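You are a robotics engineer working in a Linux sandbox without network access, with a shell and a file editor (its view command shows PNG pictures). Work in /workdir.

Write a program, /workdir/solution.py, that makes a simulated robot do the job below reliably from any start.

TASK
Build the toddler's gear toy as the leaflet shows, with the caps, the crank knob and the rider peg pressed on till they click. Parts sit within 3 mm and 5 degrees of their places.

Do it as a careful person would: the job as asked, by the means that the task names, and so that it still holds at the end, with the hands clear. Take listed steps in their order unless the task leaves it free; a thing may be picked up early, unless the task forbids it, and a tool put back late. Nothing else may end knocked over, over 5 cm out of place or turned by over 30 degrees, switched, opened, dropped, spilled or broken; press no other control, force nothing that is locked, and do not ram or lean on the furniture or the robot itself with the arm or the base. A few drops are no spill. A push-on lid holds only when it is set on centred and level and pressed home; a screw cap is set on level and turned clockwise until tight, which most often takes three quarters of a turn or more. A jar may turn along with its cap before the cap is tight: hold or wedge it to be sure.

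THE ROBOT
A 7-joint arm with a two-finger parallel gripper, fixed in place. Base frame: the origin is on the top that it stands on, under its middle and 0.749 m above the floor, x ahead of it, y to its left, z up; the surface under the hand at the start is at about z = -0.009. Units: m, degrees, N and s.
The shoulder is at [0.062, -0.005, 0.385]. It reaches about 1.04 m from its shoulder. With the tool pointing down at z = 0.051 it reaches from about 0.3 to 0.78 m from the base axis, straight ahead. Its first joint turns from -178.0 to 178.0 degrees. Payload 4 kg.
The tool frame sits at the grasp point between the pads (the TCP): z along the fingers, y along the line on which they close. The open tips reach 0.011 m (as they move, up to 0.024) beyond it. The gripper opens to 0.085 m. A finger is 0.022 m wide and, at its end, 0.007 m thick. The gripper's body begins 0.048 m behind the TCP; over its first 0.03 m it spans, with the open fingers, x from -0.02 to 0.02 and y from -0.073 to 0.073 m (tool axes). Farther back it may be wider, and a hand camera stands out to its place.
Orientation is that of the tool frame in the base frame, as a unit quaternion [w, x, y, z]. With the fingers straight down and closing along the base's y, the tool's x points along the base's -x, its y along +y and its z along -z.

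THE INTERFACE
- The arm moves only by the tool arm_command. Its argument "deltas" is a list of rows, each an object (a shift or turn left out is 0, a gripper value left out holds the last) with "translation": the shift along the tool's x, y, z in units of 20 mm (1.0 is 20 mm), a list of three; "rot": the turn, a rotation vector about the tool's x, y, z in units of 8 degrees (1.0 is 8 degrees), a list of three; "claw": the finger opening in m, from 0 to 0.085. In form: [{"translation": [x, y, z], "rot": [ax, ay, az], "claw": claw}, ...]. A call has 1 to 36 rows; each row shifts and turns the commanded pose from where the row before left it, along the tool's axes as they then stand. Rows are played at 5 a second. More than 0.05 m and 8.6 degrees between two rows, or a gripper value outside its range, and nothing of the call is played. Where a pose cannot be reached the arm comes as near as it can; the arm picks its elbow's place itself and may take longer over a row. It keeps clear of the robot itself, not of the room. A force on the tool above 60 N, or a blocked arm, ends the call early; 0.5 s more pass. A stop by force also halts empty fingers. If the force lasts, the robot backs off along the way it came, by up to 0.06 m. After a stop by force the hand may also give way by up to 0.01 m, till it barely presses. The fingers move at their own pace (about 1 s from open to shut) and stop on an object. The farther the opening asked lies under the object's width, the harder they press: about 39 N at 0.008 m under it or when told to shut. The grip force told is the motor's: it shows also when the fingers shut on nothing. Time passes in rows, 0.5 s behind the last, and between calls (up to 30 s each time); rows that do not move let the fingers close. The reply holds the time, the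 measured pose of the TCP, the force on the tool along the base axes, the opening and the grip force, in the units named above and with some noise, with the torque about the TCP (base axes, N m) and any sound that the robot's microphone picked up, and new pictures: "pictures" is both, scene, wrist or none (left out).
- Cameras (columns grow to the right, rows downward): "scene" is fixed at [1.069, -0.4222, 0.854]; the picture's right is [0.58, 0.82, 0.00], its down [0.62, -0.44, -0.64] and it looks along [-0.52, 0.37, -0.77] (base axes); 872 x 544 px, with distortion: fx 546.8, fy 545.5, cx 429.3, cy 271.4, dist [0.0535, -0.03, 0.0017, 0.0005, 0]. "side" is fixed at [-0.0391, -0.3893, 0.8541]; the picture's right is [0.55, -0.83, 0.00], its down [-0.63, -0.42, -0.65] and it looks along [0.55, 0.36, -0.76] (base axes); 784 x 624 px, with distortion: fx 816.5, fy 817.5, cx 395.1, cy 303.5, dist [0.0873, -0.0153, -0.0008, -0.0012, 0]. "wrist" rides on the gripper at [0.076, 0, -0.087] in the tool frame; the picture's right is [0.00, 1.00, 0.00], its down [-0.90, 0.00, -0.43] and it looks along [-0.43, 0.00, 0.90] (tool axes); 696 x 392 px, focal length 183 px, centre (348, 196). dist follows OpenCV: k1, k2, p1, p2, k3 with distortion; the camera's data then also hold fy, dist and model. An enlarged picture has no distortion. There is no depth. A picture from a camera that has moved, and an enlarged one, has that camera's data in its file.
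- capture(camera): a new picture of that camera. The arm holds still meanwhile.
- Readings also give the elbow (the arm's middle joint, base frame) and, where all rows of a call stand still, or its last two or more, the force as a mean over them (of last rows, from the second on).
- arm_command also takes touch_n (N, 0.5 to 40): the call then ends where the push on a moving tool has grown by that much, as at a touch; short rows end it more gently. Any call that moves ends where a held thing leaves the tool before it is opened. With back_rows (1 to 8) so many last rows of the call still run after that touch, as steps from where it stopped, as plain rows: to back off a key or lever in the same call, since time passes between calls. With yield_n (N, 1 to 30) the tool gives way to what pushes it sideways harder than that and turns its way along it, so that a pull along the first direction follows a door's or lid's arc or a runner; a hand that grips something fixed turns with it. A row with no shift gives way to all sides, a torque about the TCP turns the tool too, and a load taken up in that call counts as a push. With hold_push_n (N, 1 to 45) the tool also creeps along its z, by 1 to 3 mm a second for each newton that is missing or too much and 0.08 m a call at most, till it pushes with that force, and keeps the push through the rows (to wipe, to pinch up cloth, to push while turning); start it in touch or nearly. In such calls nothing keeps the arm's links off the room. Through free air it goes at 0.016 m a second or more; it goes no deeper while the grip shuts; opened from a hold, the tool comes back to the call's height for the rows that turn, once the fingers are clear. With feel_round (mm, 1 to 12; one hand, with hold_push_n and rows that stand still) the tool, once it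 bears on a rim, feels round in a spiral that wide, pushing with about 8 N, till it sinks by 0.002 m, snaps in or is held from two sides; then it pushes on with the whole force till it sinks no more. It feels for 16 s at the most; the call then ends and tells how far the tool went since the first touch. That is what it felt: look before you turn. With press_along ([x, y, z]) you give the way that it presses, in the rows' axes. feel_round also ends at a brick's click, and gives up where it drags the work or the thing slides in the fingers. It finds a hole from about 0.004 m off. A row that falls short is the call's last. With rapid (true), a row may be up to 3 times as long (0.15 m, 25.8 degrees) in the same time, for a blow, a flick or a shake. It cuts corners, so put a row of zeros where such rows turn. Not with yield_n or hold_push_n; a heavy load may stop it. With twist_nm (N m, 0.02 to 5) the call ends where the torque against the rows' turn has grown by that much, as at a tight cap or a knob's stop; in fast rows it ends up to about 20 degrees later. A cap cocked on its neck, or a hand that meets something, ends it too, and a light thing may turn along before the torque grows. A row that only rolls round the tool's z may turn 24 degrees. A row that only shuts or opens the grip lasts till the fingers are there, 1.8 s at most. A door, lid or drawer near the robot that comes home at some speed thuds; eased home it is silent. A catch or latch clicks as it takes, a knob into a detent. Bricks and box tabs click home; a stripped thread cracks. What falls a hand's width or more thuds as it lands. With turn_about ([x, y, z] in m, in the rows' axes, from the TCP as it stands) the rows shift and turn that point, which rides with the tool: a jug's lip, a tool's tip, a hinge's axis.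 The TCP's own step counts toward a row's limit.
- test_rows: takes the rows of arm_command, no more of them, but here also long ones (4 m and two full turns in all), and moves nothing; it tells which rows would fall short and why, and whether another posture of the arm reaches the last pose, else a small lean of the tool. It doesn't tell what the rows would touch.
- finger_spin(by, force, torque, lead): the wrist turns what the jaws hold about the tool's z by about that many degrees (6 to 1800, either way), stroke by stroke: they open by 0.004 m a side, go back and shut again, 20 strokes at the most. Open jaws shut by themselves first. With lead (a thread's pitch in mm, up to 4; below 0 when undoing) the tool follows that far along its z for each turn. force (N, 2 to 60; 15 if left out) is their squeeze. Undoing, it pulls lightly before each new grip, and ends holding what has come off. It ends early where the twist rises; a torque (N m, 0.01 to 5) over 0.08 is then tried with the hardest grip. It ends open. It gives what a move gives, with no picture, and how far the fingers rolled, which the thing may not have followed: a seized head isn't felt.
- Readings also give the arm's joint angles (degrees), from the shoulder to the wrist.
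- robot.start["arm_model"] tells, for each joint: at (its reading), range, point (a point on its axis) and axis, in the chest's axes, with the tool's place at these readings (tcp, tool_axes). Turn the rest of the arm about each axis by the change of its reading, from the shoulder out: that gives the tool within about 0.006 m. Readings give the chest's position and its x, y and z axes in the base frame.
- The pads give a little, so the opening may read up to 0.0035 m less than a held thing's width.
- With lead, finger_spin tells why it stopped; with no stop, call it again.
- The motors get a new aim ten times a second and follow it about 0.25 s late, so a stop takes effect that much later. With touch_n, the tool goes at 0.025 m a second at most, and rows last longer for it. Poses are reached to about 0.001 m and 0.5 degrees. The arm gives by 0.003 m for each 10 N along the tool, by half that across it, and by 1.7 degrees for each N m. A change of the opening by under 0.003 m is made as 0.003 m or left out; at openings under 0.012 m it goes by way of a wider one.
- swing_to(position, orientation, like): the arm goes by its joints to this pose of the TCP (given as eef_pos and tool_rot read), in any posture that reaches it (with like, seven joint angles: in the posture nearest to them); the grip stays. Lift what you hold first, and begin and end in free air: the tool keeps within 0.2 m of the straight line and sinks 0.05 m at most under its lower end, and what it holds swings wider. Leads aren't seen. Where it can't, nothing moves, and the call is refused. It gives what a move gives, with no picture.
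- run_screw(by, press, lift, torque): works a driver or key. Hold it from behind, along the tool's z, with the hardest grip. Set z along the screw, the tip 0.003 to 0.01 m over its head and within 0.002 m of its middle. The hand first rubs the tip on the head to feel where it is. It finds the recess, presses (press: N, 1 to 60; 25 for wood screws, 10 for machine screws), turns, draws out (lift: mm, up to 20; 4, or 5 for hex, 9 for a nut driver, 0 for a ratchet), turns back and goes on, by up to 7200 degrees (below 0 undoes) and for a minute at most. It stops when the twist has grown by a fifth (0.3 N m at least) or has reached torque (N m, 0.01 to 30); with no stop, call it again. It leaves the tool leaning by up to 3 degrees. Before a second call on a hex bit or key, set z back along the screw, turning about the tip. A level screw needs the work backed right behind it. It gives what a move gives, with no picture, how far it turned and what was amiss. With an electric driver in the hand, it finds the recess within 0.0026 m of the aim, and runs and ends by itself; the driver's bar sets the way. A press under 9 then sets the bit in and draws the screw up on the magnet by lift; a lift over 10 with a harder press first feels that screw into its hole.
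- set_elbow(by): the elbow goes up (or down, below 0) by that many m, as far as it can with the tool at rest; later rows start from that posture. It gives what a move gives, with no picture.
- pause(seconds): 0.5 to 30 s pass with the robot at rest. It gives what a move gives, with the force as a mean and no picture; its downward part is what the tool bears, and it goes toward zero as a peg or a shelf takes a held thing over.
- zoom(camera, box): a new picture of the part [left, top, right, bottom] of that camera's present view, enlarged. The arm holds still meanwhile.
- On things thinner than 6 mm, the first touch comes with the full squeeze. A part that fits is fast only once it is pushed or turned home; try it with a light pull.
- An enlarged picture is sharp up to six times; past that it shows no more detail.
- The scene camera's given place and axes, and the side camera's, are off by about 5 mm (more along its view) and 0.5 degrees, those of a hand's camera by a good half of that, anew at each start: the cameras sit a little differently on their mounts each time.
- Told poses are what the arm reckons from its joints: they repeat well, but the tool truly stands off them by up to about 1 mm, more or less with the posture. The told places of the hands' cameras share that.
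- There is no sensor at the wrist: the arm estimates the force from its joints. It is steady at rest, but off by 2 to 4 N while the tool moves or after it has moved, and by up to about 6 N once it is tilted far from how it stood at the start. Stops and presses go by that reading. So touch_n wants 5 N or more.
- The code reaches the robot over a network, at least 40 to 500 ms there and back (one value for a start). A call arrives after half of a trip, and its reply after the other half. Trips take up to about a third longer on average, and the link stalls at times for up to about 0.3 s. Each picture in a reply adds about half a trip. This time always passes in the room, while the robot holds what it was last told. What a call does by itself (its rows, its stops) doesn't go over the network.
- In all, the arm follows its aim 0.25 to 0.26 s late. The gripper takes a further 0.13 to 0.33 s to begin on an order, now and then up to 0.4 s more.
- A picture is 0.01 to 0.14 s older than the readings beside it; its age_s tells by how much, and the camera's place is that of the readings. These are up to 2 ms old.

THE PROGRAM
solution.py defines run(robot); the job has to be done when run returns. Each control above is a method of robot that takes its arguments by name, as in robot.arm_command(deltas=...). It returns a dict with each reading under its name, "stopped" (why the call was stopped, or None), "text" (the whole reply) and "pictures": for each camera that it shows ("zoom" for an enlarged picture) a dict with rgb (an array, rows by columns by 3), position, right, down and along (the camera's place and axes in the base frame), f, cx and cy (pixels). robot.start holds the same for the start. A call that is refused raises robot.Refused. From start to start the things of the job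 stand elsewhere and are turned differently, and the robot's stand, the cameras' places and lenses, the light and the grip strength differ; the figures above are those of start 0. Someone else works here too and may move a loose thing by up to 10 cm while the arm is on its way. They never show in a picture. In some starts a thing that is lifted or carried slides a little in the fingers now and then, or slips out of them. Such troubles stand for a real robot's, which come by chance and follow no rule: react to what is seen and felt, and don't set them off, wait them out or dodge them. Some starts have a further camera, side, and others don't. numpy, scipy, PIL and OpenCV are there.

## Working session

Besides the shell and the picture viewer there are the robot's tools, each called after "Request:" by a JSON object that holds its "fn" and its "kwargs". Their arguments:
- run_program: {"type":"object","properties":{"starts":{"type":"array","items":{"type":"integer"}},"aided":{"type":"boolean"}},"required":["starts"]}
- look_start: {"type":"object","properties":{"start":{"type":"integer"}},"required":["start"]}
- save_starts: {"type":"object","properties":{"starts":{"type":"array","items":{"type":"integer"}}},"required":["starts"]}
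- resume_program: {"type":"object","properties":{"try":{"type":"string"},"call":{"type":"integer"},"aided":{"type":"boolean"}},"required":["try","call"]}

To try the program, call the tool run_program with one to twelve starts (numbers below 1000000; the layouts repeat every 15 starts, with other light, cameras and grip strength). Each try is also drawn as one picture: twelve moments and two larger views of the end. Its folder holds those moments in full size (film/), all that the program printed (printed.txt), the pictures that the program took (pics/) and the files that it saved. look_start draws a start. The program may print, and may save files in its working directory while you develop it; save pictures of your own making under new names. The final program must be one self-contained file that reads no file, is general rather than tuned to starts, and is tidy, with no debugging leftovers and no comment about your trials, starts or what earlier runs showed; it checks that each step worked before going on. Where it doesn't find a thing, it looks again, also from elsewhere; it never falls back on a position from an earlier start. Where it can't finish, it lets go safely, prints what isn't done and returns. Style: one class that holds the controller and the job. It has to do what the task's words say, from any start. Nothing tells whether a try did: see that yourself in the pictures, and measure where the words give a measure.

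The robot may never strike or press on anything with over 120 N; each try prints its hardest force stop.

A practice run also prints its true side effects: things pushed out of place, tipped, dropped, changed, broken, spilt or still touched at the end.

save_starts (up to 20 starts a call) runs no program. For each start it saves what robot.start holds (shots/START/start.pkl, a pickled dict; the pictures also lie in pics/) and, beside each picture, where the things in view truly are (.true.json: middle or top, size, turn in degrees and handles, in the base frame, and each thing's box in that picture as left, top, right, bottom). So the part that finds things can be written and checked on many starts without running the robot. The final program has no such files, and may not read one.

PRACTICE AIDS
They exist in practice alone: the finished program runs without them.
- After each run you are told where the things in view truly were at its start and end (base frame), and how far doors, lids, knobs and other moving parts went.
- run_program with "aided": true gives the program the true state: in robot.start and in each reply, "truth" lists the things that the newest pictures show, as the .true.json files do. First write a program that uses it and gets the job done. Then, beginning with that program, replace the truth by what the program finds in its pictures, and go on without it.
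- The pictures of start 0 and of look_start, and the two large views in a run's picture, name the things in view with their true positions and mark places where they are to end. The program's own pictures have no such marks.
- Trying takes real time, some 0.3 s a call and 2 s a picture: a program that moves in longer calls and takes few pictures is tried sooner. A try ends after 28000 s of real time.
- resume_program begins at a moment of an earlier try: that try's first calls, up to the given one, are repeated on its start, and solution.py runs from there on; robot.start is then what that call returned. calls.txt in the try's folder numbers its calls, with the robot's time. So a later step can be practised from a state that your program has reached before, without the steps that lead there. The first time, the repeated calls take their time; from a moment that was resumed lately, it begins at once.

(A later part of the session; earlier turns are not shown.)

```bash
cd /workdir/dev; cat p1_head.py p2_vision.py
```

```text
"""Builds the gear toy in the leaflet's order: six gears, six caps, the crank knob and the rider.

Lengths are in millimetres and angles in degrees, except in the robot's own calls. A pose is a
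4 x 4 matrix. A part's frame lies in the middle of its foot with z along its axis; the board's
frame lies in its middle, level with the coloured washers that the gears rest on.
"""
import re
from types import SimpleNamespace as Record

import cv2
import numpy as np
from numpy.linalg import inv, norm
from scipy.spatial.transform import Rotation


class GearToyJob:
    """Finds the parts, plans and drives the arm, and checks each step.

    A step that goes wrong raises RuntimeError; the job then clears the hand and looks again.
    """

    X, Y, Z = range(3)

    # The toy. Gears are listed along the train, each with its teeth and its peg on the board.
    TEETH = {"red": 16, "yellow": 8, "blue": 12, "green": 9, "orange": 10, "purple": 14}
    PEGS = {"red": (-96.72, -12.97), "yellow": (-51.78, 44.56), "blue": (-5.05, 5.35),
            "green": (25.0, -51.16), "orange": (80.16, -33.24), "purple": (102.72, 36.19)}
    PIN_RADIUS = {"red": 31.0, "purple": 27.0}
    PIN_BEARING = {"red": 0.0, "purple": 255.1}
    STEPS = ([(colour, colour) for colour in TEETH] + [("cap", colour) for colour in TEETH]
             + [("knob", "red"), ("rider", "purple")])
    BOARD_HALF = (157.5, 91.0)
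    BOARD_HEIGHT = 21.5
    PEG_HEIGHT = 35.0
    GEAR_FACE = 12.0
    HUB_TOP = 25.0
    HUB_FLATS, HUB_CORNERS = 26.0, 28.1
    THREE_TEETH = 43.3
    PIN_TOP = 22.0
    CAP_SEAT = 26.0
    # How high the push fits stand on their seats before they are pressed, and the most to press them
    # with in newtons: in the grip, where a cap would slide, and under the fingertips.
    PROUD = {"cap": 1.0, "knob": 1.5, "rider": 5.0}
    HELD_PRESS = {"knob": 17.0, "rider": 17.0}
    FULL_PRESS = 50.0
    # Round things as (radius, height) outlines, and the (radius, low, high) bands they are held by.
    PROFILES = {
        "cap": [(0, 0), (4, 0), (11.5, 0), (11.5, 13), (9, 16.5), (0, 17.5)],
        "knob": [(0, 0), (9, 0), (9, 30), (12, 36), (12, 46), (7, 52), (0, 53)],
        "rider": [(0, 0), (9, 0), (9, 28), (12.5, 33), (12.5, 42), (7, 50), (5, 58), (0, 59)],
        "hub": [(0, 12), (14, 12), (14, 24), (13, 25), (0, 25)],
        "washer": [(0, -1), (16, -1), (16, 0), (0, 0)],
        "peg": [(0, 0), (6, 0), (6, 24), (4, 26), (4, 34), (3, 35), (0, 35)]}
    BANDS = {"cap": (11.5, 0, 13), "knob": (12, 36, 46), "rider": (12.5, 33, 42), "hub": (14, 12, 24)}
    LEAFLET = np.array([(x, y, z) for x in (-210, 210) for y, z in ((-96, 0), (44, 265), (96, 0))], float)

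    # Colours as (hue, half its range, least saturation), once the table has its usual tint.
    COLOURS = {"red": (358, 13, 0.38), "yellow": (48, 11, 0.46), "blue": (213, 25, 0.3),
               "green": (125, 40, 0.28), "orange": (23, 11, 0.6), "purple": (282, 24, 0.22),
               "rider": (330, 18, 0.15)}
    TABLE_TINT = np.array([0.413, 0.337, 0.25])

    # The robot: its plinth and pole as (middle, half sizes, round), and the hand camera's lens.
    PLINTH = [((0, 44, 84), (121, 175, 16), False), ((0, 0, 30), (112, 112, 40), True),
              ((0, 0, 0), (121, 121, 10), True), ((-52, 168, 700), (36, 36, 600), True)]
    PAD_HALF = 11.0
    PICK_HOVER = 50.0
    SEAT_HOVER = 46.0
    RELEASE = 8.0
    GIVE = 0.4
    ATTEMPTS = 8
    MOST_SLANT = 66.0
    TOPPLED = 75.0
    # Grips for a part in a tight place, plainest first, as (shift aside, shift back, room to open).
    EASES = [(0, 0, 14), (0, 4, 14), (5, 0, 14), (-5, 0, 14), (0, 4, 7), (5, 4, 7), (-5, 4, 7),
             (0, 8, 7), (7, 8, 7), (-7, 8, 7)]

    def __init__(self, robot):
        self.robot = robot
        model = robot.start["arm_model"]
        points = 1000 * (np.array(model["point"] + [model["tcp"]]) + robot.start["chest position"])
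        self.shoulder = np.array([*points[0, :2], points[1, 2]])
        self.links = norm(np.diff(points[1::2], axis=0), axis=1)
        self.limits = np.array(model["range"])
        self.tool = self.joints = self.opening = self.force = None
        self.step = None
        self.clicked = set()
        self.take_readings(robot.start)

        self.lenses = robot.start["pictures"]
        self.fixed_cameras = [name for name in self.lenses if name != "wrist"]
        self.camera_in_hand = inv(self.tool) @ self.camera_pose(self.lenses["wrist"])
        self.mounts = {name: np.eye(4) for name in self.lenses}
        self.gains = {}
        self.variety = 0.0
        self.random = np.random.default_rng(0)

        self.table = -5.0
        self.board = self.leaflet = self.held = self.lost_at = None
        self.loose = []
        self.ruled_out = []
        self.fitted = {}
        self.table_points = []

    # ---------------------------------------------------------------- geometry

    @staticmethod
    def shift(x=0.0, y=0.0, z=0.0):
        """Translations; arrays give a stack of them."""
        offset = np.stack(np.broadcast_arrays(x, y, z), -1)
        pose = np.tile(np.eye(4), offset.shape[:-1] + (1, 1))
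        pose[..., :3, 3] = offset
        return pose

    @staticmethod
    def turn(axis, degrees):
        """Rotations about a coordinate axis; an array gives a stack of them."""
        angle = np.radians(degrees)
        i, j = (axis + 1) % 3, (axis + 2) % 3
        pose = np.tile(np.eye(4), np.shape(angle) + (1, 1))
        pose[..., i, i] = pose[..., j, j] = np.cos(angle)
        pose[..., j, i], pose[..., i, j] = np.sin(angle), -np.sin(angle)
        return pose

    @classmethod
    def nudge(cls, change):
        """Poses from rows of three shifts and a rotation vector."""
        pose = cls.shift(*change[..., :3].T)
        pose[..., :3, :3] = Rotation.from_rotvec(change[..., 3:], degrees=True).as_matrix()
        return pose

    @classmethod
    def downward(cls, yaw, tilt):
        """The tool pointing down, its camera side facing yaw and raised by tilt."""
        return cls.turn(cls.Z, yaw) @ cls.turn(cls.Y, -tilt) @ cls.turn(cls.X, 180)

    @staticmethod
    def moved(pose, points):
        return np.asarray(points, float) @ np.swapaxes(pose[..., :3, :3], -1, -2) + pose[..., None, :3, 3]

    @staticmethod
    def yaw_of(pose):
        return np.degrees(np.arctan2(pose[1, 0], pose[0, 0]))

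    @staticmethod
    def lean_of(pose):
        """The angle between a pose's z axis and the vertical."""
        return np.degrees(np.arccos(np.clip(pose[..., 2, 2], -1, 1)))

    @staticmethod
    def uphill(pose):
        """The bearing round a pose's z axis that points most nearly up."""
        return np.degrees(np.arctan2(pose[2, 1], pose[2, 0]))

    @staticmethod
    def wrapped(angle, period=360.0):
        return (angle + period / 2) % period - period / 2

    @staticmethod
    def grid(*axes):
        """All combinations of the axes' values, one row for each axis."""
        return np.array([values.ravel() for values in np.meshgrid(*axes, indexing="ij")], float)

    @staticmethod
    def circle(radius, height, count=48, middle=(0, 0)):
        """Edge samples round a level circle; each row is a point and the edge's direction there."""
        angle = np.arange(count) * 2 * np.pi / count
        cos, sin, zero = np.cos(angle), np.sin(angle), np.zeros(count)
        return np.c_[middle[0] + radius * cos, middle[1] + radius * sin, zero + height, -sin, cos, zero]

    @staticmethod
    def line(start, end, count):
        """Edge samples along a straight line."""
        span = np.subtract(end, start)
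        along = (np.arange(count)[:, None] + 0.5) / count
        return np.c_[start + along * span, np.tile(span / norm(span), (count, 1))]

    # ---------------------------------------------------------------- the parts' shapes

    def band(self, name):
        return self.BANDS["hub" if name in self.TEETH else name]

    def extent(self, name):
        """A part's largest radius and its height."""
        if name in self.TEETH:
            return 3 * self.TEETH[name] + 5, self.HUB_TOP
        return tuple(np.max(self.PROFILES[name], axis=0))

    def reach_of(self, name):
        """The radius of a ball round a part's middle that holds it."""
        radius, height = self.extent(name)
        return np.hypot(radius, height / 2)

    def middle(self, name, pose):
        height = self.extent(name)[1] if name != "board" else 0.0
        return pose[:3, 3] + pose[:3, 2] * height / 2

    def gear_outline(self, name):
        """The corners of a gear's face, tooth by tooth."""
        teeth = self.TEETH[name]
        pitch = 3 * teeth
        flank = [(np.sqrt((pitch - 7.2) ** 2 - 16), 4.0), (pitch, 3.75), (pitch + 4.85, 1.5)]
        tooth = [(x, -y, self.GEAR_FACE) for x, y in flank] + [(x, y, self.GEAR_FACE) for x, y in flank[::-1]]
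        return self.moved(self.turn(self.Z, np.arange(teeth) * 360 / teeth), tooth).reshape(-1, 3)

    def lying(self, name, yaw):
        """A round part on its side with its foot toward yaw and its middle over the origin."""
        radius, low, _ = self.band(name)
        foot = max(r for r, z in self.PROFILES[name] if z == 0)
        slope = np.degrees(np.arctan2(radius - foot, low))
        return self.turn(self.Z, yaw) @ self.shift(self.extent(name)[1] / 2, 0, foot) @ self.turn(self.Y, slope - 90)

    def on_edge(self, name, lean):
        """A gear on each of its teeth, leaning so that it falls on its back over the origin."""
        radius, teeth = self.extent(name)[0], self.TEETH[name]
        poses = (self.shift(-radius) @ self.turn(self.Y, -lean) @ self.shift(radius)
                 @ self.turn(self.Z, np.arange(teeth) * 360 / teeth))
        return self.shift(z=-self.moved(poses[0], self.gear_outline(name) * (1, 1, 0))[:, 2].min()) @ poses

    def rests(self, name):
        """The ways in which a part can rest on a level top, each as a stack of poses."""
        upright = self.turn(self.Z, np.arange(8) * 45 / self.TEETH[name] if name in self.TEETH else [0])
        ways = [upright]
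        if name not in self.HELD_PRESS:
            ways.append(self.shift(z=self.extent(name)[1]) @ self.turn(self.X, 180) @ upright)
        if name not in self.TEETH:
            ways += np.split(self.lying(name, np.arange(0, 360, 10)), 2)
        return ways

    def tumbled(self, name):
        """Poses for a part that lies tilted, with its middle 15 mm over the origin."""
        heights = np.linspace(1, -1, 360)
        bearings = self.turn(self.Z, np.arange(len(heights)) * 137.5)
        poses = bearings @ self.turn(self.Y, np.degrees(np.arccos(heights))) @ inv(bearings)
        poses = (poses[:, None] @ self.rests(name)[0][::2]).reshape(-1, 4, 4)
        return self.shift(z=15) @ poses @ self.shift(z=-self.extent(name)[1] / 2)

    def in_sight(self, edges, eye, profile, middle=(0, 0)):
        """Those edge samples that a round thing doesn't hide from the eye."""
        rays = eye - edges[:, :3]
        rays /= norm(rays, axis=1, keepdims=True)
        points = edges[:, None, :3] + rays[:, None] * np.arange(1.5, 50, 2.5)[:, None]
        radii, heights = np.array(self.PROFILES[profile], float).T
        solid = np.interp(points[..., 2], heights, radii, 0, 0) - 0.15
        return edges[(norm(points[..., :2] - middle, axis=2) >= solid).all(1)]

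    def round_edges(self, name, eye):
        """The outline of a round part as seen from the eye, and the cap's sharp rims."""
        profile = np.array(self.PROFILES[name], float)
        distance, bearing = np.hypot(*eye[:2]), np.arctan2(eye[1], eye[0])
        outward = self.circle(1, 0)[:, :2] @ eye[:2]
        edges, facing = [], []
        for (r0, z0), (r1, z1) in zip(profile, profile[1:]):
            facing.append((z1 - z0) * (outward - r0) - (r1 - r0) * (eye[2] - z0) > 0)
            grazing = (r0 + (r1 - r0) * (eye[2] - z0) / max(z1 - z0, 1e-6)) / max(distance, 1e-6)
            if abs(grazing) < 1:
                for angle in bearing + np.arccos(grazing) * np.array([1, -1]):
                    way = np.array([np.cos(angle), np.sin(angle)])
                    edges.append(self.line([*r0 * way, z0], [*r1 * way, z1], int((z1 - z0) / 1.5) + 1))
        for (radius, height), below, above in zip(profile[1:], facing, facing[1:]):
            sharp = name == "cap" and height != self.BANDS["cap"][2]
            edges.append(self.circle(radius, height)[below | above if sharp else below ^ above])
        return self.in_sight(np.vstack(edges), eye, name)

    def gear_edges(self, name, eye):
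        """The teeth, hub, pin and bore on that side of a gear which faces the eye."""
        corners = self.gear_outline(name) * (1, 1, eye[2] > 0)
        edges = [self.line(a, b, 2) for a, b in zip(corners, np.roll(corners, -1, 0))]
        if eye[2] <= 0:
            return np.vstack(edges + [self.circle(8, 0, 24), self.circle(6.5, 1.5, 24)])
        edges = self.in_sight(np.vstack(edges + [self.circle(13, self.HUB_TOP, 24)]), eye, "hub")
        if name in self.PIN_RADIUS:
            edges = np.vstack([edges, self.circle(3, self.PIN_TOP, 12, (self.PIN_RADIUS[name], 0))])
        return edges if (name, name) in self.fitted else np.vstack([edges, self.circle(6.5, self.HUB_TOP, 12)])

    def board_edges(self, eye):
        """The rims of the bare washers and pegs, and the teeth of the gears that are on."""
        edges = []
        for colour, peg in self.PEGS.items():
            if ("cap", colour) not in self.fitted:
                edges.append(self.circle(3, self.PEG_HEIGHT, 16, peg))
            gear = self.fitted.get((colour, colour))
            if gear is None:
                edges.append(self.in_sight(self.circle(15.95, 0, 48, peg), eye, "peg", peg))
            else:
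                own = self.gear_edges(colour, self.moved(inv(gear), [eye])[0])[::2]
                edges.append(np.c_[self.moved(gear, own[:, :3]), own[:, 3:] @ gear[:3, :3].T])
        return np.vstack(edges)

    def edges(self, name, pose, view):
        """A thing's edge samples, in its own frame, that show in a view."""
        eye = (inv(pose) @ view.pose)[:3, 3]
        if name == "board":
            edges = self.board_edges(eye)
        else:
            edges = self.gear_edges(name, eye) if name in self.TEETH else self.round_edges(name, eye)
        return edges[self.shows(view, self.moved(pose, edges[:, :3]))]

    def solids(self, name, pose, margin):
        """A part as an obstacle: cylinders, each as (pose, half sizes, round)."""
        radius, low, high = self.band(name)
        if name in self.TEETH:
            pieces = [(0, self.extent(name)[0], 0, low), (0, radius, low, self.HUB_TOP)]
            if name in self.PIN_RADIUS:
                pieces.append((self.PIN_RADIUS[name], 5, low, self.PIN_TOP))
        elif name == "cap":
            pieces = [(0, radius, 0, self.extent(name)[1])]
        else:
            pieces = [(0, 9, 0, self.extent(name)[1]), (0, radius, low - 3, high + 3)]
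        return [(pose @ self.shift(x, 0, (z0 + z1) / 2), np.array([r, r, (z1 - z0) / 2]) + margin, True)
< truncated lines 311-467 >
...     points = around + self.grid(np.arange(-350, 351, 10), np.arange(-350, 351, 10), [0]).T
        colours = self.sample(view.rgb, self.project(view, points))[self.shows(view, points)]
        wood = colours[(colours[:, 0] > 1.4 * colours[:, 2]) & (colours[:, 0] > 1.14 * colours[:, 1])]
        if len(wood) < 50:
            raise RuntimeError(f"the {view.camera} camera doesn't show the table")
        table = np.median(wood / wood.sum(1, keepdims=True), axis=0) * np.median(wood.sum(1))
        self.gains[view.camera] = self.TABLE_TINT / self.TABLE_TINT[0] / table

    def tinted(self, view, name):
        """A mask of the pixels that have a thing's colour."""
        if view.hsv is None:
            balanced = (view.rgb * self.gains[view.camera]).astype(np.float32)
            view.hsv = cv2.split(cv2.cvtColor(balanced, cv2.COLOR_RGB2HSV))
        hue, saturation, value = view.hsv
        if name == "cap":
            return (saturation < 0.2) & (value > 0.5)
        if name == "knob":
            return (value < 0.5) & (saturation < 0.36) | (value < 0.25)
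        if name == "wood":
            return (abs(hue - 37) < 17) & (saturation > 0.2) & (saturation < 0.62) & (value > 0.25)
        middle, spread, least = self.COLOURS[name]
        return (abs(self.wrapped(hue - middle)) < spread) & (saturation > least)

    def has_colour(self, name, pose, view):
        """Whether a view shows a part's colour where the part would be at a pose."""
        inside = (self.silhouette(name, pose, view) & view.free) > 0
        return self.tinted(view, name)[inside].sum() > 0.25 * inside.sum()

    def blobs(self, view, name, height):
        """The patches of a thing's colour, with their places and areas on a level plane."""
        mask = (self.tinted(view, name) & (view.free > 0)).astype(np.uint8)
        mask = cv2.morphologyEx(cv2.medianBlur(mask, 3), cv2.MORPH_CLOSE, np.ones((3, 3)))
        found = []
        for contour in cv2.findContours(mask, cv2.RETR_EXTERNAL, cv2.CHAIN_APPROX_NONE)[0]:
            moments = cv2.moments(cv2.convexHull(contour))
            if moments["m00"] >= 12:
                pixel = np.array([moments["m10"], moments["m01"]]) / moments["m00"]
                point = self.on_level(view, pixel, height)
                area = moments["m00"] / self.scale(view, point) ** 2
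                found.append(Record(contour=contour[:, 0], pixel=pixel, point=point, area=area))
        return found

    # ---------------------------------------------------------------- finding things roughly

    def spot_board(self, view):
        """The board's pose from the pattern of its six colours, or None."""
        height = self.table + self.BOARD_HEIGHT
        seen = []
        for colour in self.PEGS:
            raised = self.GEAR_FACE * 0.8 * ((colour, colour) in self.fitted)
            seen += [(colour, complex(*blob.point[:2])) for blob in self.blobs(view, colour, height + raised)
                     if blob.area > 150]
        pegs = np.array([complex(*self.PEGS[colour]) for colour, _ in seen])
        places = np.array([place for _, place in seen])
        best, pose = 2.5, None
        for i, j in zip(*np.triu_indices(len(seen), 1)):
            if pegs[i] == pegs[j] or abs(abs(places[j] - places[i]) - abs(pegs[j] - pegs[i])) > 12:
                continue
            fitting = np.isin(np.arange(len(seen)), (i, j))
            for _ in range(2):
                ours, theirs = pegs[fitting], places[fitting]
                angle = np.angle(np.vdot(ours - ours.mean(), theirs - theirs.mean()))
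                origin = theirs.mean() - ours.mean() * np.exp(1j * angle)
                errors = abs(origin + pegs * np.exp(1j * angle) - places)
                fitting = errors < 12
            score = sum(1 - (errors[pegs == peg].min() / 12) ** 2 for peg in set(pegs[fitting]))
            if score > best and len(set(pegs[fitting])) >= 4:
                best, pose = score, self.shift(origin.real, origin.imag, height) @ self.turn(self.Z, np.degrees(angle))
        return pose

    def spot_leaflet(self, views):
        """The leaflet's pose behind the board, from the edges of its printed face."""
        left, top_left, _, right, top_right, _ = self.LEAFLET
        edges = np.vstack([self.line(a, b, 30) for a, b in
                           ((left, right), (left, top_left), (right, top_right), (top_left, top_right))])
        best, ground = np.array([0.0, 350.0, 0.0]), self.board @ self.shift(z=-self.BOARD_HEIGHT)
        for step, count in ((8, 13), (2, 5)):
            steps = np.arange(-count, count + 1) * step
            x, y, yaw = tries = best[:, None] + self.grid(steps, steps, steps[::2] / 6)
            poses = ground @ self.shift(x, y) @ self.turn(self.Z, yaw)
            scores = sum(self.edge_scores(edges, poses, view, step * 0.6 * self.scale(view, ground[:3, 3]))
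                         for view in views)
            best = tries[:, np.argmax(scores)]
        return poses[np.argmax(scores)]

    def on_board(self, point):
        return bool((abs(self.moved(inv(self.board), [point])[0, :2]) < self.BOARD_HALF).all())

    def match(self, name, blob, view, ways):
        """Of each stack of poses, the one that covers a blob best, as (overlap, pose), best first."""
        half = 1.7 * self.reach_of(name) * self.scale(view, blob.point) + np.ptp(blob.contour, axis=0).max() / 4
        zoom = 48 / half
        corner = blob.pixel - half
        crop = Record(pose=view.pose, focal=view.focal * zoom, centre=(view.centre - corner) * zoom, shape=(96, 96))
        pixels = corner + self.grid(range(96), range(96))[::-1].T.reshape(96, 96, 2) / zoom
        whole = np.zeros(view.shape, np.uint8)
        self.fill(whole, blob.contour, convex=False)
        free = self.sample(view.free, pixels)
        patch = self.sample(whole, pixels) & free
        if not patch.any():
            return []
        target = self.centroid(patch)
        floor = self.table + self.BOARD_HEIGHT * self.on_board(blob.point)
        matches = []
        for rests in ways:
            tries = []
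            for rest in rests:
                level = floor + self.middle(name, rest)[2]
                aim = self.on_level(crop, target, level)
                pose = self.shift(*aim[:2], floor) @ rest
                for _ in range(2 if free.all() else 4):
                    placed, drawn = pose, self.silhouette(name, pose, crop)
                    if (drawn & free).sum() < 0.4 * drawn.sum() + 1:
                        break
                    pose = self.shift(*aim - self.on_level(crop, self.centroid(drawn & free), level)) @ pose
                else:
                    tries.append(((drawn & patch).sum() / (drawn & free | patch).sum(), placed))
            matches += sorted(tries, key=lambda entry: -entry[0])[:1]
        return sorted(matches, key=lambda entry: -entry[0])

    @staticmethod
    def centroid(mask):
        moments = cv2.moments(mask, True)
        return np.array([moments["m10"], moments["m01"]]) / moments["m00"]

    def spot(self, name, view):
        """The loose parts of one kind that a view shows."""
        radius, height = self.extent(name)
        area = max(np.pi * radius ** 2, 1.6 * radius * height)
        wood = self.tinted(view, "wood").astype(np.uint8)
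        parts = []
        for blob in self.blobs(view, name, self.table + 12):
            if not (0.3 < blob.area / area < 3.5 and norm(blob.point - self.board[:3, 3]) < 750
                    and self.is_near(view, blob.point)):
                continue
            ring = blob.point + self.circle(self.reach_of(name) + 14, 0)[:, :3]
            wooden = self.sample(wood, self.project(view, ring))[self.shows(view, ring)]
            if not self.on_board(blob.point) and wooden.sum() < max(0.4 * len(wooden), 8):
                continue
            matches = self.match(name, blob, view, self.rests(name))
            if matches and matches[0][0] > 0.5:
                parts.append(Record(name=name, pose=matches[0][1], overlap=matches[0][0], views=[], blob=blob,
                                    guesses=[pose for overlap, pose in matches if overlap > matches[0][0] - 0.2]))
        return sorted(parts, key=lambda part: -part.overlap)

    # ---------------------------------------------------------------- measuring by edges

    def edge_pixels(self, edges, pose, view):
        """Where edge samples show, and the unit normals to the edges there."""
        pixels = self.project(view, self.moved(pose, edges[:, :3]))
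        along = self.project(view, self.moved(pose, edges[:, :3] + 0.1 * edges[:, 3:])) - pixels
        return pixels, along[..., ::-1] * (1, -1) / np.maximum(norm(along, axis=-1, keepdims=True), 1e-9)

    def edge_scores(self, edges, poses, view, blur):
        """For each pose, how well the picture's edges run along the thing's edges."""
        dx, dy = (cv2.Sobel(view.rgb, cv2.CV_32F, *order, scale=0.125) for order in ((1, 0), (0, 1)))
        xx, yy, xy = (dx * dx).sum(2), (dy * dy).sum(2), (dx * dy).sum(2)
        field = np.dstack([xx - yy, 2 * xy]) * (view.free / (xx + yy + 25))[..., None]
        pixels, normals = self.edge_pixels(edges, poses, view)
        seen = self.sample(cv2.GaussianBlur(field, (0, 0), max(blur, 0.7)), pixels)
        nx, ny = normals[..., 0], normals[..., 1]
        return (seen[..., 0] * (nx * nx - ny * ny) + seen[..., 1] * 2 * nx * ny).mean(-1)

    def nearest_edges(self, view, pixels, normals, reach):
        """How far along each normal the picture has an edge, and how strong it is."""
        steps = np.arange(-np.ceil(reach) - 1, np.ceil(reach) + 1.1, 0.5)
        lines = pixels[:, None] + normals[:, None] * steps[:, None]
        sideways = (normals[:, ::-1] * (1, -1))[:, None]
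        colours = np.mean([self.sample(view.rgb, lines + sideways * side) for side in (-2, 0, 2)], axis=0)
        slope, steps = norm(colours[:, 2:] - colours[:, :-2], axis=2), steps[2:-2]
        before, here, after = slope[:, :-2], slope[:, 1:-1], slope[:, 2:]
        peaks = np.sqrt(here) * (here >= before) * (here >= after) * np.exp(-0.5 * (steps / reach) ** 2)
        best = np.arange(len(pixels)), peaks.argmax(1)
        bend = np.minimum(before - 2 * here + after, -1e-6)
        offsets = (steps + np.clip(0.25 * (before - after) / bend, -0.5, 0.5))[best]
        return offsets, here[best] * (peaks[best] > 0)

    def refine(self, name, pose, views, spread, reach=2.5, axes=None, calibrate=False):
        """Fits a thing's edges to those in the views; gives its pose and the share of edges that agree.

        spread holds the likely errors of the pose as three shifts and three turns along axes (the
        base's if left out). With calibrate, the hand camera's seat on its mount is fitted too.
        """
        frame = np.eye(4) if axes is None else axes.copy()
        frame[:3, 3] = self.middle(name, pose)
        local, mount = inv(frame) @ pose, self.mounts["wrist"]
        spread = np.array([*spread] + [4, 4, 4, 0.5, 0.5, 0.5] * calibrate, float)
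        change, support = np.zeros(len(spread)), 0.0

        def posed(values):
            if calibrate:
                self.mounts["wrist"] = mount @ self.nudge((values * spread)[6:])
                for each in views:
                    each.pose = each.told @ self.mounts["wrist"]
            return frame @ self.nudge((values * spread)[:6]) @ local

        for share in (1, 1, 0.7, 0.5, 0.35, 0.2, 0.1, 0, 0, 0):
            normal, pull, agreeing = np.eye(len(change)), -change, []
            for view in views:
                pose = posed(change)
                edges = self.edges(name, pose, view)
                if len(edges) < 15:
                    continue
                pixel_reach = max(share * reach * self.scale(view, frame[:3, 3]), 2.5)
                pixels, normals = self.edge_pixels(edges, pose, view)
                offsets, strength = self.nearest_edges(view, pixels, normals, pixel_reach)
                slopes = np.array([((self.project(view, self.moved(posed(change + step), edges[:, :3])) - pixels)
                                    * normals).sum(1) / 0.01 for step in 0.01 * np.eye(len(change))])
                width = 0.3 * pixel_reach
                weights = np.clip(strength / 6 - 0.3, 0, 1) / (width ** 2 + offsets ** 2) / 4
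                normal, pull = normal + slopes * weights @ slopes.T, pull + slopes @ (weights * offsets)
                agreeing.append((abs(offsets) < 1.3) & (strength > 3))
            if not agreeing:
                return pose, 0.0
            change = change + np.linalg.solve(normal, pull)
            support = np.concatenate(agreeing).mean()
        return posed(change), support

    def locate(self, name, pose, view, spread, wider, axes=None):
        """Like refine; where that fits badly, it tries poses all over a wider spread."""
        best = self.refine(name, pose, [view], spread, 2.0, axes)
        edges = self.edges(name, pose, view)
        if best[1] > 0.78 or len(edges) < 15:
            return best
        frame = np.eye(4) if axes is None else axes.copy()
        frame[:3, 3] = self.middle(name, pose)
        edges, changes = edges[::len(edges) // 80 + 1], np.zeros((1, 6))
        for share, blur in ((1, 1.2), (0.3, 0.9), (0.12, 0.6)):
            changes = self.random.choice(changes, 5000) + self.random.normal(size=(5000, 6)) * wider * share
            poses = frame @ self.nudge(changes) @ inv(frame) @ pose
            order = np.argsort(-self.edge_scores(edges, poses, view, blur * self.scale(view, frame[:3, 3])))
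            changes, poses = changes[order[:300]], poses[order[:1500]]
        pixels = self.project(view, self.moved(poses, edges[:, :3])) / self.scale(view, frame[:3, 3])
        fits = []
        while len(poses) and len(fits) < 8:
            fits.append(self.refine(name, poses[0], [view], np.multiply(wider, 0.3), 1.5, axes))
            other = norm(pixels - pixels[0], axis=2).mean(1) > 1.5
            poses, pixels = poses[other], pixels[other]
        found = max(fits, key=lambda fit: fit[1])
        return found if found[1] > best[1] + 0.08 else best

    def turned_to_pin(self, name, pose, view):
        """A gear's pose turned by whole teeth so that its x axis points at its pin, or None."""
        if name not in self.PIN_RADIUS or self.lean_of(pose) > self.TOPPLED:
            return pose
        poses = pose @ self.turn(self.Z, np.arange(self.TEETH[name]) * 360 / self.TEETH[name])
        tops = self.moved(poses, self.circle(1.8, self.PIN_TOP, 8, (self.PIN_RADIUS[name], 0))[:, :3])
        colours = self.sample(view.rgb, self.project(view, tops)).mean(1) + 1
        tints = colours / colours.sum(1, keepdims=True)
        oddness = norm(tints - np.median(tints, axis=0), axis=1) * self.shows(view, tops).all(1)
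        return poses[oddness.argmax()] if oddness.max() > 0.09 else None
```

```bash
cd /workdir/dev; tail -5 p1_head.py; sed -n 1,160p p2_vision.py
```

```text
        else:
            pieces = [(0, 9, 0, self.extent(name)[1]), (0, radius, low - 3, high + 3)]
        return [(pose @ self.shift(x, 0, (z0 + z1) / 2), np.array([r, r, (z1 - z0) / 2]) + margin, True)
                for x, r, z0, z1 in pieces]

    # ---------------------------------------------------------------- pictures

    def camera_pose(self, picture):
        pose = self.shift(*1000 * np.array(picture["position"]))
        pose[:3, :3] = Rotation.from_matrix(np.c_[picture["right"], picture["down"], picture["along"]]).as_matrix()
        return pose

    def view_of(self, picture, camera):
        """A picture without distortion, with its camera's pose and the pixels that the robot leaves free."""
        rgb, focal = np.asarray(picture["rgb"], np.float32), picture["f"]
        centre = np.array([picture["cx"], picture["cy"]]) - 0.5
        if picture.get("dist") is not None:
            wanted = np.array([[focal, 0, centre[0]], [0, focal, centre[1]], [0, 0, 1]])
            given = wanted.copy()
            given[1, 1] = picture.get("fy", focal)
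            rgb = cv2.undistort(rgb, given, np.array(picture["dist"], float), None, wanted)
        told = self.camera_pose(picture)
        view = Record(camera=camera, rgb=cv2.GaussianBlur(rgb, (0, 0), 0.8), focal=focal, centre=centre,
                      shape=rgb.shape[:2], told=told, pose=told @ self.mounts[camera], hsv=None,
                      tool=told @ inv(self.camera_in_hand) if camera == "wrist" else self.tool)
        view.free = self.free_pixels(view)
        return view

    def capture(self, camera):
        return self.view_of(self.listen(self.robot.capture(camera=camera))["pictures"][camera], camera)

    def zoom(self, point, radius):
        """An enlarged picture, from the hand, of what lies within a radius of a point."""
        lens = self.lenses["wrist"]
        size = np.array(lens["rgb"].shape[1::-1])
        local = self.moved(inv(self.tool @ self.camera_in_hand @ self.mounts["wrist"]), [point])[0]
        depth = max(local[2], 30.0)
        half = size / size[1] * np.clip(lens["f"] * radius * norm(local) / depth ** 2, size[1] / 12, size[1] / 2)
        middle = np.clip(lens["f"] * local[:2] / depth + [lens["cx"], lens["cy"]], half, size - half)
        box = [int(round(value)) for value in (*middle - half, *middle + half)]
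        return self.view_of(self.listen(self.robot.zoom(camera="wrist", box=box))["pictures"]["zoom"], "wrist")

    @staticmethod
    def project(view, points):
        local = (points - view.pose[:3, 3]) @ view.pose[:3, :3]
        return view.focal * local[..., :2] / np.maximum(local[..., 2:], 1.0) + view.centre

    @staticmethod
    def on_level(view, pixels, height):
        """Where the rays through pixels meet a level plane."""
        flat = (np.asarray(pixels, float) - view.centre) / view.focal
        rays = np.concatenate([flat, np.ones_like(flat[..., :1])], -1) @ view.pose[:3, :3].T
        return view.pose[:3, 3] + rays * (height - view.pose[2, 3]) / np.minimum(rays[..., 2:], -0.01)

    @staticmethod
    def sample(image, pixels):
        """An image's values at any array of pixels; zero outside it."""
        table = np.ascontiguousarray(pixels.reshape(len(pixels), -1, 2), np.float32)
        return cv2.remap(image, table, None, cv2.INTER_LINEAR).reshape(pixels.shape[:-1] + image.shape[2:])

    def shows(self, view, points):
        return self.sample(view.free, self.project(view, points)) > 0

    @staticmethod
    def fill(mask, pixels, value=1, convex=True):
        corners = np.round(np.clip(pixels, -8000, 8000) * 16).astype(np.int32)
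        if len(corners):
            cv2.fillPoly(mask, [cv2.convexHull(corners) if convex else corners], value, shift=4)

    def outline(self, view, hull):
        """The pixels of a convex body's corners, once what lies behind the camera is cut off."""
        depth = (hull - view.pose[:3, 3]) @ view.pose[:3, 2] - 10
        front, back = depth > 0, depth <= 0
        share = depth[front, None] / (depth[front, None] - depth[back])
        cuts = hull[front, None] + share[..., None] * (hull[back] - hull[front, None])
        return self.project(view, np.vstack([hull[front], cuts.reshape(-1, 3)]))

    def free_pixels(self, view):
        """A mask of the pixels in which the robot doesn't show."""
        hulls = []
        for middle, half, is_round in self.PLINTH:
            if is_round:
                hulls.append(middle + np.vstack([self.circle(half[0] + 6, z, 16)[:, :3] for z in (-half[2], half[2])]))
            else:
                hulls.append(middle + self.grid(*[(-size - 6, size + 6) for size in half]).T)
        balls = np.vstack([self.arm_balls(self.joints[None])[0],
                           [(*self.shoulder[:2], z, 55) for z in range(110, 420, 40)]])
        if view.camera == "wrist":
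            inner, tip = self.opening / 2, self.tip_reach(self.opening)
            boxes = [((-12.5, 12.5), (inner - 1, inner + 9), (tip - 40, tip + 1.5)),
                     ((-10, 10), (inner + 5, inner + 16), (tip - 40, tip - 4)),
                     ((-21, 21), (inner + 2, 78), (-85, tip - 36)), ((-21, 21), (0, 50), (-85, -44))]
            hulls += [self.moved(view.tool, self.grid(*box).T * (1, side, 1)) for box in boxes for side in (1, -1)]
            balls = balls[norm(balls[:, :3] - view.pose[:3, 3], axis=1) > 150]
        else:
            balls = np.vstack([balls, self.placed(view.tool, self.hand_balls(self.opening)) + (0, 0, 0, 12)])
        corners = self.grid(*[(-1, -0.01, 1)] * 3).T
        hulls += [ball[:3] + ball[3] * corners / norm(corners, axis=1, keepdims=True) for ball in balls]
        free = np.zeros(view.shape, np.uint8)
        free[3:-3, 3:-3] = 1
        for hull in hulls:
            self.fill(free, self.outline(view, hull), 0)
        return free

    def silhouette(self, name, pose, view):
        mask = np.zeros(view.shape, np.uint8)
        if name in self.TEETH:
            outline = self.gear_outline(name)
            for drop in np.linspace(0, self.GEAR_FACE, 4):
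                self.fill(mask, self.project(view, self.moved(pose, outline - (0, 0, drop))), convex=False)
        profile = np.array(self.PROFILES["hub" if name in self.TEETH else name], float)
        rings = self.circle(1, 1, 20)[:, :3] * profile[:, None, [0, 0, 1]]
        pixels = self.project(view, self.moved(pose, rings))
        for below, above in zip(pixels, pixels[1:]):
            self.fill(mask, np.vstack([below, above]))
        return mask

    def hide(self, view, name, pose):
        """Takes a known thing out of a view's free pixels."""
        if (pose[:3, 3] - view.pose[:3, 3]) @ view.pose[:3, 2] > 60:
            size = 2 * int(1.5 * self.scale(view, pose[:3, 3]) + 1) + 1
            view.free = view.free & (1 - cv2.dilate(self.silhouette(name, pose, view), np.ones((size, size))))

    def without_lookalikes(self, view, name):
        """A copy of a view that leaves out the known things which have a part's colour."""
        view = Record(**{**vars(view), "free": view.free.copy()})
        self.fill(view.free, self.outline(view, self.moved(self.leaflet, self.LEAFLET * 1.03)), 0)
        if self.held is not None:
            self.hide(view, self.held.name, self.tool @ self.held.pose)
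        for colour, peg in self.PEGS.items():
            if (name, colour) in self.fitted:
                self.hide(view, name, self.board @ self.fitted[name, colour])
            elif name in ("cap", colour):
                self.hide(view, "peg" if name == "cap" else "washer", self.board @ self.shift(*peg))
        return view

    @staticmethod
    def sight_axes(view, point):
        """Axes with z along a view's line of sight to a point."""
        x, y, z = view.pose[:3, 3] - point
        axes = np.eye(4)
        axes[:3, :3] = Rotation.from_euler("yz", [np.arctan2(np.hypot(x, y), z), np.arctan2(y, x)]).as_matrix()
        return axes

    @staticmethod
    def is_near(view, point):
        """Whether a view looks down on a point steeply enough to tell what lies there."""
        sight = view.pose[:3, 3] - point
        return sight[2] > 0.55 * norm(sight)

    @staticmethod
    def scale(view, point):
        """Pixels to the millimetre at a point."""
        return view.focal / max((point - view.pose[:3, 3]) @ view.pose[:3, 2], 30.0)

    # ---------------------------------------------------------------- colours

    def balance(self, view, around):
        """Sets a camera's colour gains by the table top round a point."""
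        points = around + self.grid(np.arange(-350, 351, 10), np.arange(-350, 351, 10), [0]).T
        colours = self.sample(view.rgb, self.project(view, points))[self.shows(view, points)]
        wood = colours[(colours[:, 0] > 1.4 * colours[:, 2]) & (colours[:, 0] > 1.14 * colours[:, 1])]
        if len(wood) < 50:
            raise RuntimeError(f"the {view.camera} camera doesn't show the table")
        table = np.median(wood / wood.sum(1, keepdims=True), axis=0) * np.median(wood.sum(1))
```

```bash
cd /workdir/dev; cat p3_arm.py
```

```text
    # ---------------------------------------------------------------- the arm's shape and postures

    @staticmethod
    def tip_reach(opening):
        """How far the fingertips reach beyond the tool's origin."""
        return np.sqrt(57 ** 2 - (opening / 2 - 6) ** 2) - 33

    def forward(self, joints):
        """The elbow's and the wrist's places and the tool's pose for each row of joint angles."""
        pose, ends = self.shift(*self.shoulder), []
        for k, sign in enumerate((1, -1, -1)):
            pose = (pose @ self.turn(self.Z, sign * joints[:, 2 * k]) @ self.turn(self.Y, joints[:, 2 * k + 1])
                    @ self.shift(z=self.links[k]))
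            ends.append(pose[:, :3, 3])
        return ends[0], ends[1], pose @ self.turn(self.Z, 180 - joints[:, 6])

    def postures(self, tools):
        """Ten postures for each tool pose, and their costs; the cost is infinite where there is none."""
        upper, fore, hand = self.links
        wrist = (tools[:, :3, 3] - hand * tools[:, :3, 2] - self.shoulder).T[..., None]
        swivel, flipped = self.grid((0, 35, -35, 70, -70), (0, 1))
        elbow = np.arccos(np.clip(((wrist ** 2).sum(0) - upper ** 2 - fore ** 2) / (2 * upper * fore), -1, 1))
        ahead, aside = (fore * np.sin(elbow) * way(np.radians(-swivel)) for way in (np.cos, np.sin))
        out = np.sqrt(np.maximum(wrist[0] ** 2 + wrist[1] ** 2 - aside ** 2, 0))
        joints = np.zeros((len(tools), len(swivel), 7))
        joints[..., 0] = np.degrees(np.arctan2(wrist[1], wrist[0]) - np.arctan2(aside, out))
        joints[..., 1] = np.degrees(np.arctan2(out, wrist[2]) - np.arctan2(ahead, upper + fore * np.cos(elbow)))
        joints[..., 2], joints[..., 3] = swivel, np.degrees(elbow)
        straight = self.forward(joints.reshape(-1, 7))[2].reshape(len(tools), -1, 4, 4)
        rest = np.swapaxes(straight[..., :3, :3], -1, -2) @ tools[:, None, :3, :3]
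        roll = self.wrapped(np.degrees(np.arctan2(rest[..., 1, 2], rest[..., 0, 2])), 180) + 180 * flipped
        rest = self.turn(self.Z, -roll)[..., :3, :3] @ rest
        joints[..., 4] = self.wrapped(-roll)
        joints[..., 5] = -np.degrees(np.arctan2(rest[..., 0, 2], rest[..., 2, 2]))
        joints[..., 6] = -np.degrees(np.arctan2(rest[..., 1, 0], rest[..., 1, 1]))
        room = np.minimum(joints - self.limits[:, 0], self.limits[:, 1] - joints) - (8, 5, 8, 2, 12, 5, 12)
        costs = abs(swivel) / 35 + np.maximum(1 - room / 8, 0).sum(-1) + np.maximum(4 - joints[..., 3] / 10, 0)
        return joints, np.where((room > 0).all(-1) & (joints[..., 3] > 14) & (out > 100), costs, np.inf)

    def stroke_postures(self, low, high):
        """The best posture at each end of straight strokes between tool poses, and its cost."""
        (below, low_cost), (above, high_cost) = self.postures(low), self.postures(high)
        change = abs(above - below).max(-1)
        costs = np.where(change < 40, np.maximum(low_cost, high_cost) + change / 30, np.inf)
        costs += (change > 0) * np.maximum(1 - np.minimum(abs(below), abs(above))[..., 5] / 10, 0)
        costs += norm(above - self.joints, axis=-1) / 500 + self.variety * self.random.random(costs.shape)
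        best = np.arange(len(low)), costs.argmin(1)
        return below[best], above[best], costs[best]

    def hand_balls(self, opening):
        """Balls, as rows of middle and radius in the tool's frame, that cover the hand."""
        inner, tip = opening / 2, self.tip_reach(opening)
        knuckle, joint = np.array([60, -64 - opening * 0.27]), np.array([inner + 25, tip - 51])
        finger = [*self.grid((-11, -4, 4, 11), (inner, inner + 7), tip - np.array([0, 7, 15, 26]), [0]).T,
                  *self.grid((-4, 4), [inner + 9], [tip - 14], [6]).T,
                  *self.grid((-5, 5), [inner + 9], (tip - 28, tip - 42), [9]).T,
                  *[(x, *place, 12) for x in (-7, 7) for place in (knuckle, joint, (knuckle + joint) / 2)],
                  (0, 20, -68, 26), (-44, 8, -96, 22), (52, 26, -150, 28)]
        body = [(81, 0, -98, 23), (55, 0, -115, 18), (-44, 0, -115, 24), (0, 0, -115, 44)]
        return np.vstack([finger, np.multiply(finger, (1, -1, 1, 1)), body,
                          [(0, 0, z, 50) for z in (-160, -200, -240, -280)]])

    def part_balls(self, name):
        """Balls that cover a part, in its own frame."""
        radius, height = self.extent(name)
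        if name in self.TEETH:
            rings = np.vstack([self.circle(radius - 5, 6, 16), self.circle(radius / 2, 6, 8), self.circle(0, 6, 1)])
            return np.c_[rings[:, :3], np.full(len(rings), 7)]
        return np.array([(0, 0, z, radius) for z in np.linspace(9, height - 9, 4)])

    def carried_balls(self):
        balls = self.hand_balls(self.opening)
        if self.held is None:
            return balls
        return np.vstack([balls, self.placed(self.held.pose, self.part_balls(self.held.name))])

    def arm_balls(self, joints):
        elbow, wrist, _ = self.forward(joints)
        points = ([self.shoulder + (elbow - self.shoulder) * share for share in np.linspace(0.15, 0.88, 6)]
                  + [elbow + (wrist - elbow) * share for share in np.linspace(0, 1, 7)])
        return np.concatenate([np.stack(points, 1), np.full((len(joints), len(points), 1), 62)], -1)

    def placed(self, poses, balls):
        points = self.moved(poses, balls[:, :3])
        return np.concatenate([points, np.broadcast_to(balls[:, 3:], points.shape[:-1] + (1,))], -1)

    def obstacles(self, without=None):
        """All that the arm has to keep off, but for the table, as (pose, half sizes, round)."""
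        solids = [(self.shift(*middle), np.add(half, 3), is_round) for middle, half, is_round in self.PLINTH]
        solids += [(self.camera_pose(self.lenses[name]), np.full(3, 40), False) for name in self.fixed_cameras]
        if self.leaflet is not None:
            foot, top = self.LEAFLET[:2, 1:]
            slant = self.turn(self.X, np.degrees(np.arctan2(*(top - foot)[::-1])))
            solids += [(self.leaflet @ self.shift(0, *(foot + top) / 2) @ slant, np.array([222, 158, 9]), False),
                       (self.leaflet @ self.shift(0, 60, 125), np.array([222, 50, 125]), False),
                       (self.leaflet @ self.shift(0, 390, 0), np.array([1500, 300, 1500]), False)]
        if self.board is not None:
            solids.append((self.board @ self.shift(z=-11), np.array([*self.BOARD_HALF, 10]) + 1.5, False))
            solids += [(self.board @ self.shift(*peg, 17.5), np.array([7, 7, 18.5]), True) for peg in self.PEGS.values()]
        for (name, _), pose in self.fitted.items():
            solids += self.solids(name, self.board @ pose, 0.5)
        for part in self.loose:
            if part is not without and (part.views or not self.on_board(part.pose[:3, 3])):
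                solids += self.solids(part.name, part.pose, 3)
        return solids

    @staticmethod
    def clearance(balls, solids):
        """For each set of balls, its distance from the solids, up to 60 mm."""
        flat = balls.reshape(-1, 4)
        least = np.full(len(flat), 60.0)
        for pose, half, is_round in solids:
            offsets = flat[:, :3] - pose[:3, 3]
            near = np.einsum("ij,ij->i", offsets, offsets) < (norm(half) + flat[:, 3] + 60) ** 2
            local = abs(offsets[near] @ pose[:3, :3])
            beyond = np.c_[np.hypot(local[:, 0], local[:, 1]), local[:, 2]] - half[1:] if is_round else local - half
            distance = norm(np.maximum(beyond, 0), axis=1) + np.minimum(beyond.max(1), 0)
            least[near] = np.minimum(least[near], distance - flat[near, 3])
        return least.reshape(balls.shape[:-1]).min(-1)

    def room_for(self, joints, tools, balls, solids):
        """The distances of arm and hand from the solids, and from the table, in each posture."""
        hand = self.placed(tools, balls)
        column = (self.shift(*self.shoulder[:2], 270), np.array([55, 55, 175]), True)
        room = np.minimum(self.clearance(hand, solids + [column]), self.clearance(self.arm_balls(joints), solids))
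        return room, (hand[..., 2] - hand[..., 3]).min(-1) - self.table

    # ---------------------------------------------------------------- moving

    def take_readings(self, reply):
        self.tool = self.shift(*1000 * np.array(reply["eef_pos"]))
        self.tool[:3, :3] = Rotation.from_quat(np.roll(reply["tool_rot"], -1)).as_matrix()
        self.joints = np.array(reply["joint angles"], float)
        self.opening = 1000 * reply["opening"]
        self.force = np.array(reply.get("mean force", reply["wrist_force"]))
        self.listen(reply)

    def listen(self, reply):
        """Notes a push fit's click; a pop undoes it, or else puts all earlier clicks in doubt."""
        for sound in re.findall("snap|click|pop", str(reply.get("heard", ""))):
            if sound != "pop":
                self.clicked.add(self.step)
            else:
                self.clicked -= {self.step} & self.clicked or self.clicked
        return reply

    def command(self, control, **arguments):
        """Calls one of the robot's moving controls, and checks that what is held is still there."""
        reply = getattr(self.robot, control)(**arguments)
        self.take_readings(reply)
        if self.held is not None and self.opening < self.held.width - 7.5:
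            name, self.held, self.lost_at = self.held.name, None, np.r_[self.tool[:2, 3], self.table]
            raise RuntimeError(f"the {self.label(name)} slipped out of the fingers")
        return reply

    def glide(self, goal, step=10.0, settle=2, **options):
        """Moves the tool straight to a pose, in rows of the given length, then stands for settle rows."""
        way = inv(self.tool) @ goal
        turning = Rotation.from_matrix(way[:3, :3]).as_rotvec(degrees=True)
        count = int(np.clip(np.ceil(max(norm(way[:3, 3]) / step, norm(turning) / 5)), 1, 36 - settle))
        rows = [{"translation": (Rotation.from_rotvec(-turning * k / count, degrees=True).apply(way[:3, 3])
                                 / count / 20).tolist(), "rot": (turning / count / 8).tolist()} for k in range(count)]
        return self.command("arm_command", deltas=rows + [{}] * settle, **options)

    def grip(self, opening):
        self.command("arm_command", deltas=[{"claw": float(opening) / 1000}, {}, {}])

    def route(self, goal):
        """Postures by which the arm and what it holds get to a posture without touching anything."""
        balls, solids = self.carried_balls(), self.obstacles()

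        def room(joints):
            return np.minimum(*self.room_for(joints, self.forward(joints)[2], balls, solids))

        ends = np.array([self.joints, goal])
        end_room, end_places = room(ends), self.forward(ends)[2][:, :3, 3]

        def is_clear(start, end):
            joints = np.linspace(start, end, int((abs(end - start) / (2, 2, 3, 2, 5, 4, 8)).max()) + 2)
            gone = norm(self.forward(joints)[2][:, None, :3, 3] - end_places, axis=2)
            return (room(joints) >= np.minimum((end_room - 3 + gone / 8).min(1), 25)).all()

        raised = np.array([0, -1, 0, 0, 0, 0.7, 0])
        tries = [[]] + [vias for lift in (5, 10, 16, 24, 35, 50) for vias in
                        ([ends.mean(0) + lift * raised], [ends[0] + lift * raised], [goal + lift * raised],
                         list(ends + lift * raised))]
        tries += [list(ends + size * (raised + self.random.normal(size=(2, 7)) * 0.7)) for size in np.linspace(5, 45, 200)]
        for vias in tries:
            path = [self.joints, *(np.clip(via, self.limits[:, 0] + 6, self.limits[:, 1] - 6) for via in vias), goal]
            if all(is_clear(start, end) for start, end in zip(path, path[1:])):
                return path
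        raise RuntimeError("there is no free way for the arm")

    def swing(self, joints, tool=None, halvings=4):
        """Swings to a posture, or to a tool pose in it; in shorter hops where the robot finds no way."""
        pose = self.forward(joints[None])[2][0] if tool is None else tool
        try:
            reply = self.command("swing_to", position=(pose[:3, 3] / 1000).tolist(), like=joints.tolist(),
                                 orientation=np.roll(Rotation.from_matrix(pose[:3, :3]).as_quat(), 1).tolist())
        except self.robot.Refused:
            if halvings:
                self.swing((self.joints + joints) / 2, None, halvings - 1)
                self.swing(joints, tool, halvings - 1)
                return
            reply = self.glide(pose)
        if reply["stopped"]:
            raise RuntimeError(f"the arm was stopped on its way: {reply['stopped']}")

    def travel(self, tool, joints):
        """Brings the arm by a free way to a tool pose in the given posture."""
        path = self.route(joints)
        for start, end in zip(path, path[1:]):
            hops = int((abs(end - start) / (50, 50, 50, 50, 70, 60, 400)).max()) + 1
            for stop in np.linspace(start, end, hops + 1)[1:-1]:
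                self.swing(stop)
            self.swing(end, tool if end is joints else None)
        self.command("pause", seconds=0.5)

    def bear_down(self, idle, depth):
        """Moves the tool a little down or up, giving way to what pushes it sideways."""
        shift = np.r_[self.GIVE * (self.force - idle)[:2], -depth] @ self.tool[:3, :3]
        self.command("arm_command", deltas=[{"translation": (shift / 20).tolist()}, {}, {}])

    def press(self, idle, most, depth):
        """Presses down, harder step by step, till a click, a force or a depth, and then eases off.

        idle is what the force read in free air. Gives the hardest push that was reached.
        """
        lowest = self.tool[2, 3] - depth
        for _ in range(30):
            if self.step in self.clicked or (self.force - idle)[2] > most or self.tool[2, 3] <= lowest:
                break
            self.bear_down(idle, 2.0)
        hardest = (self.force - idle)[2]
        for _ in range(15):
            push = (self.force - idle)[2]
            if push < 3:
                break
            self.bear_down(idle, -min(self.GIVE * (push - 1), 6.0))
        return hardest
```

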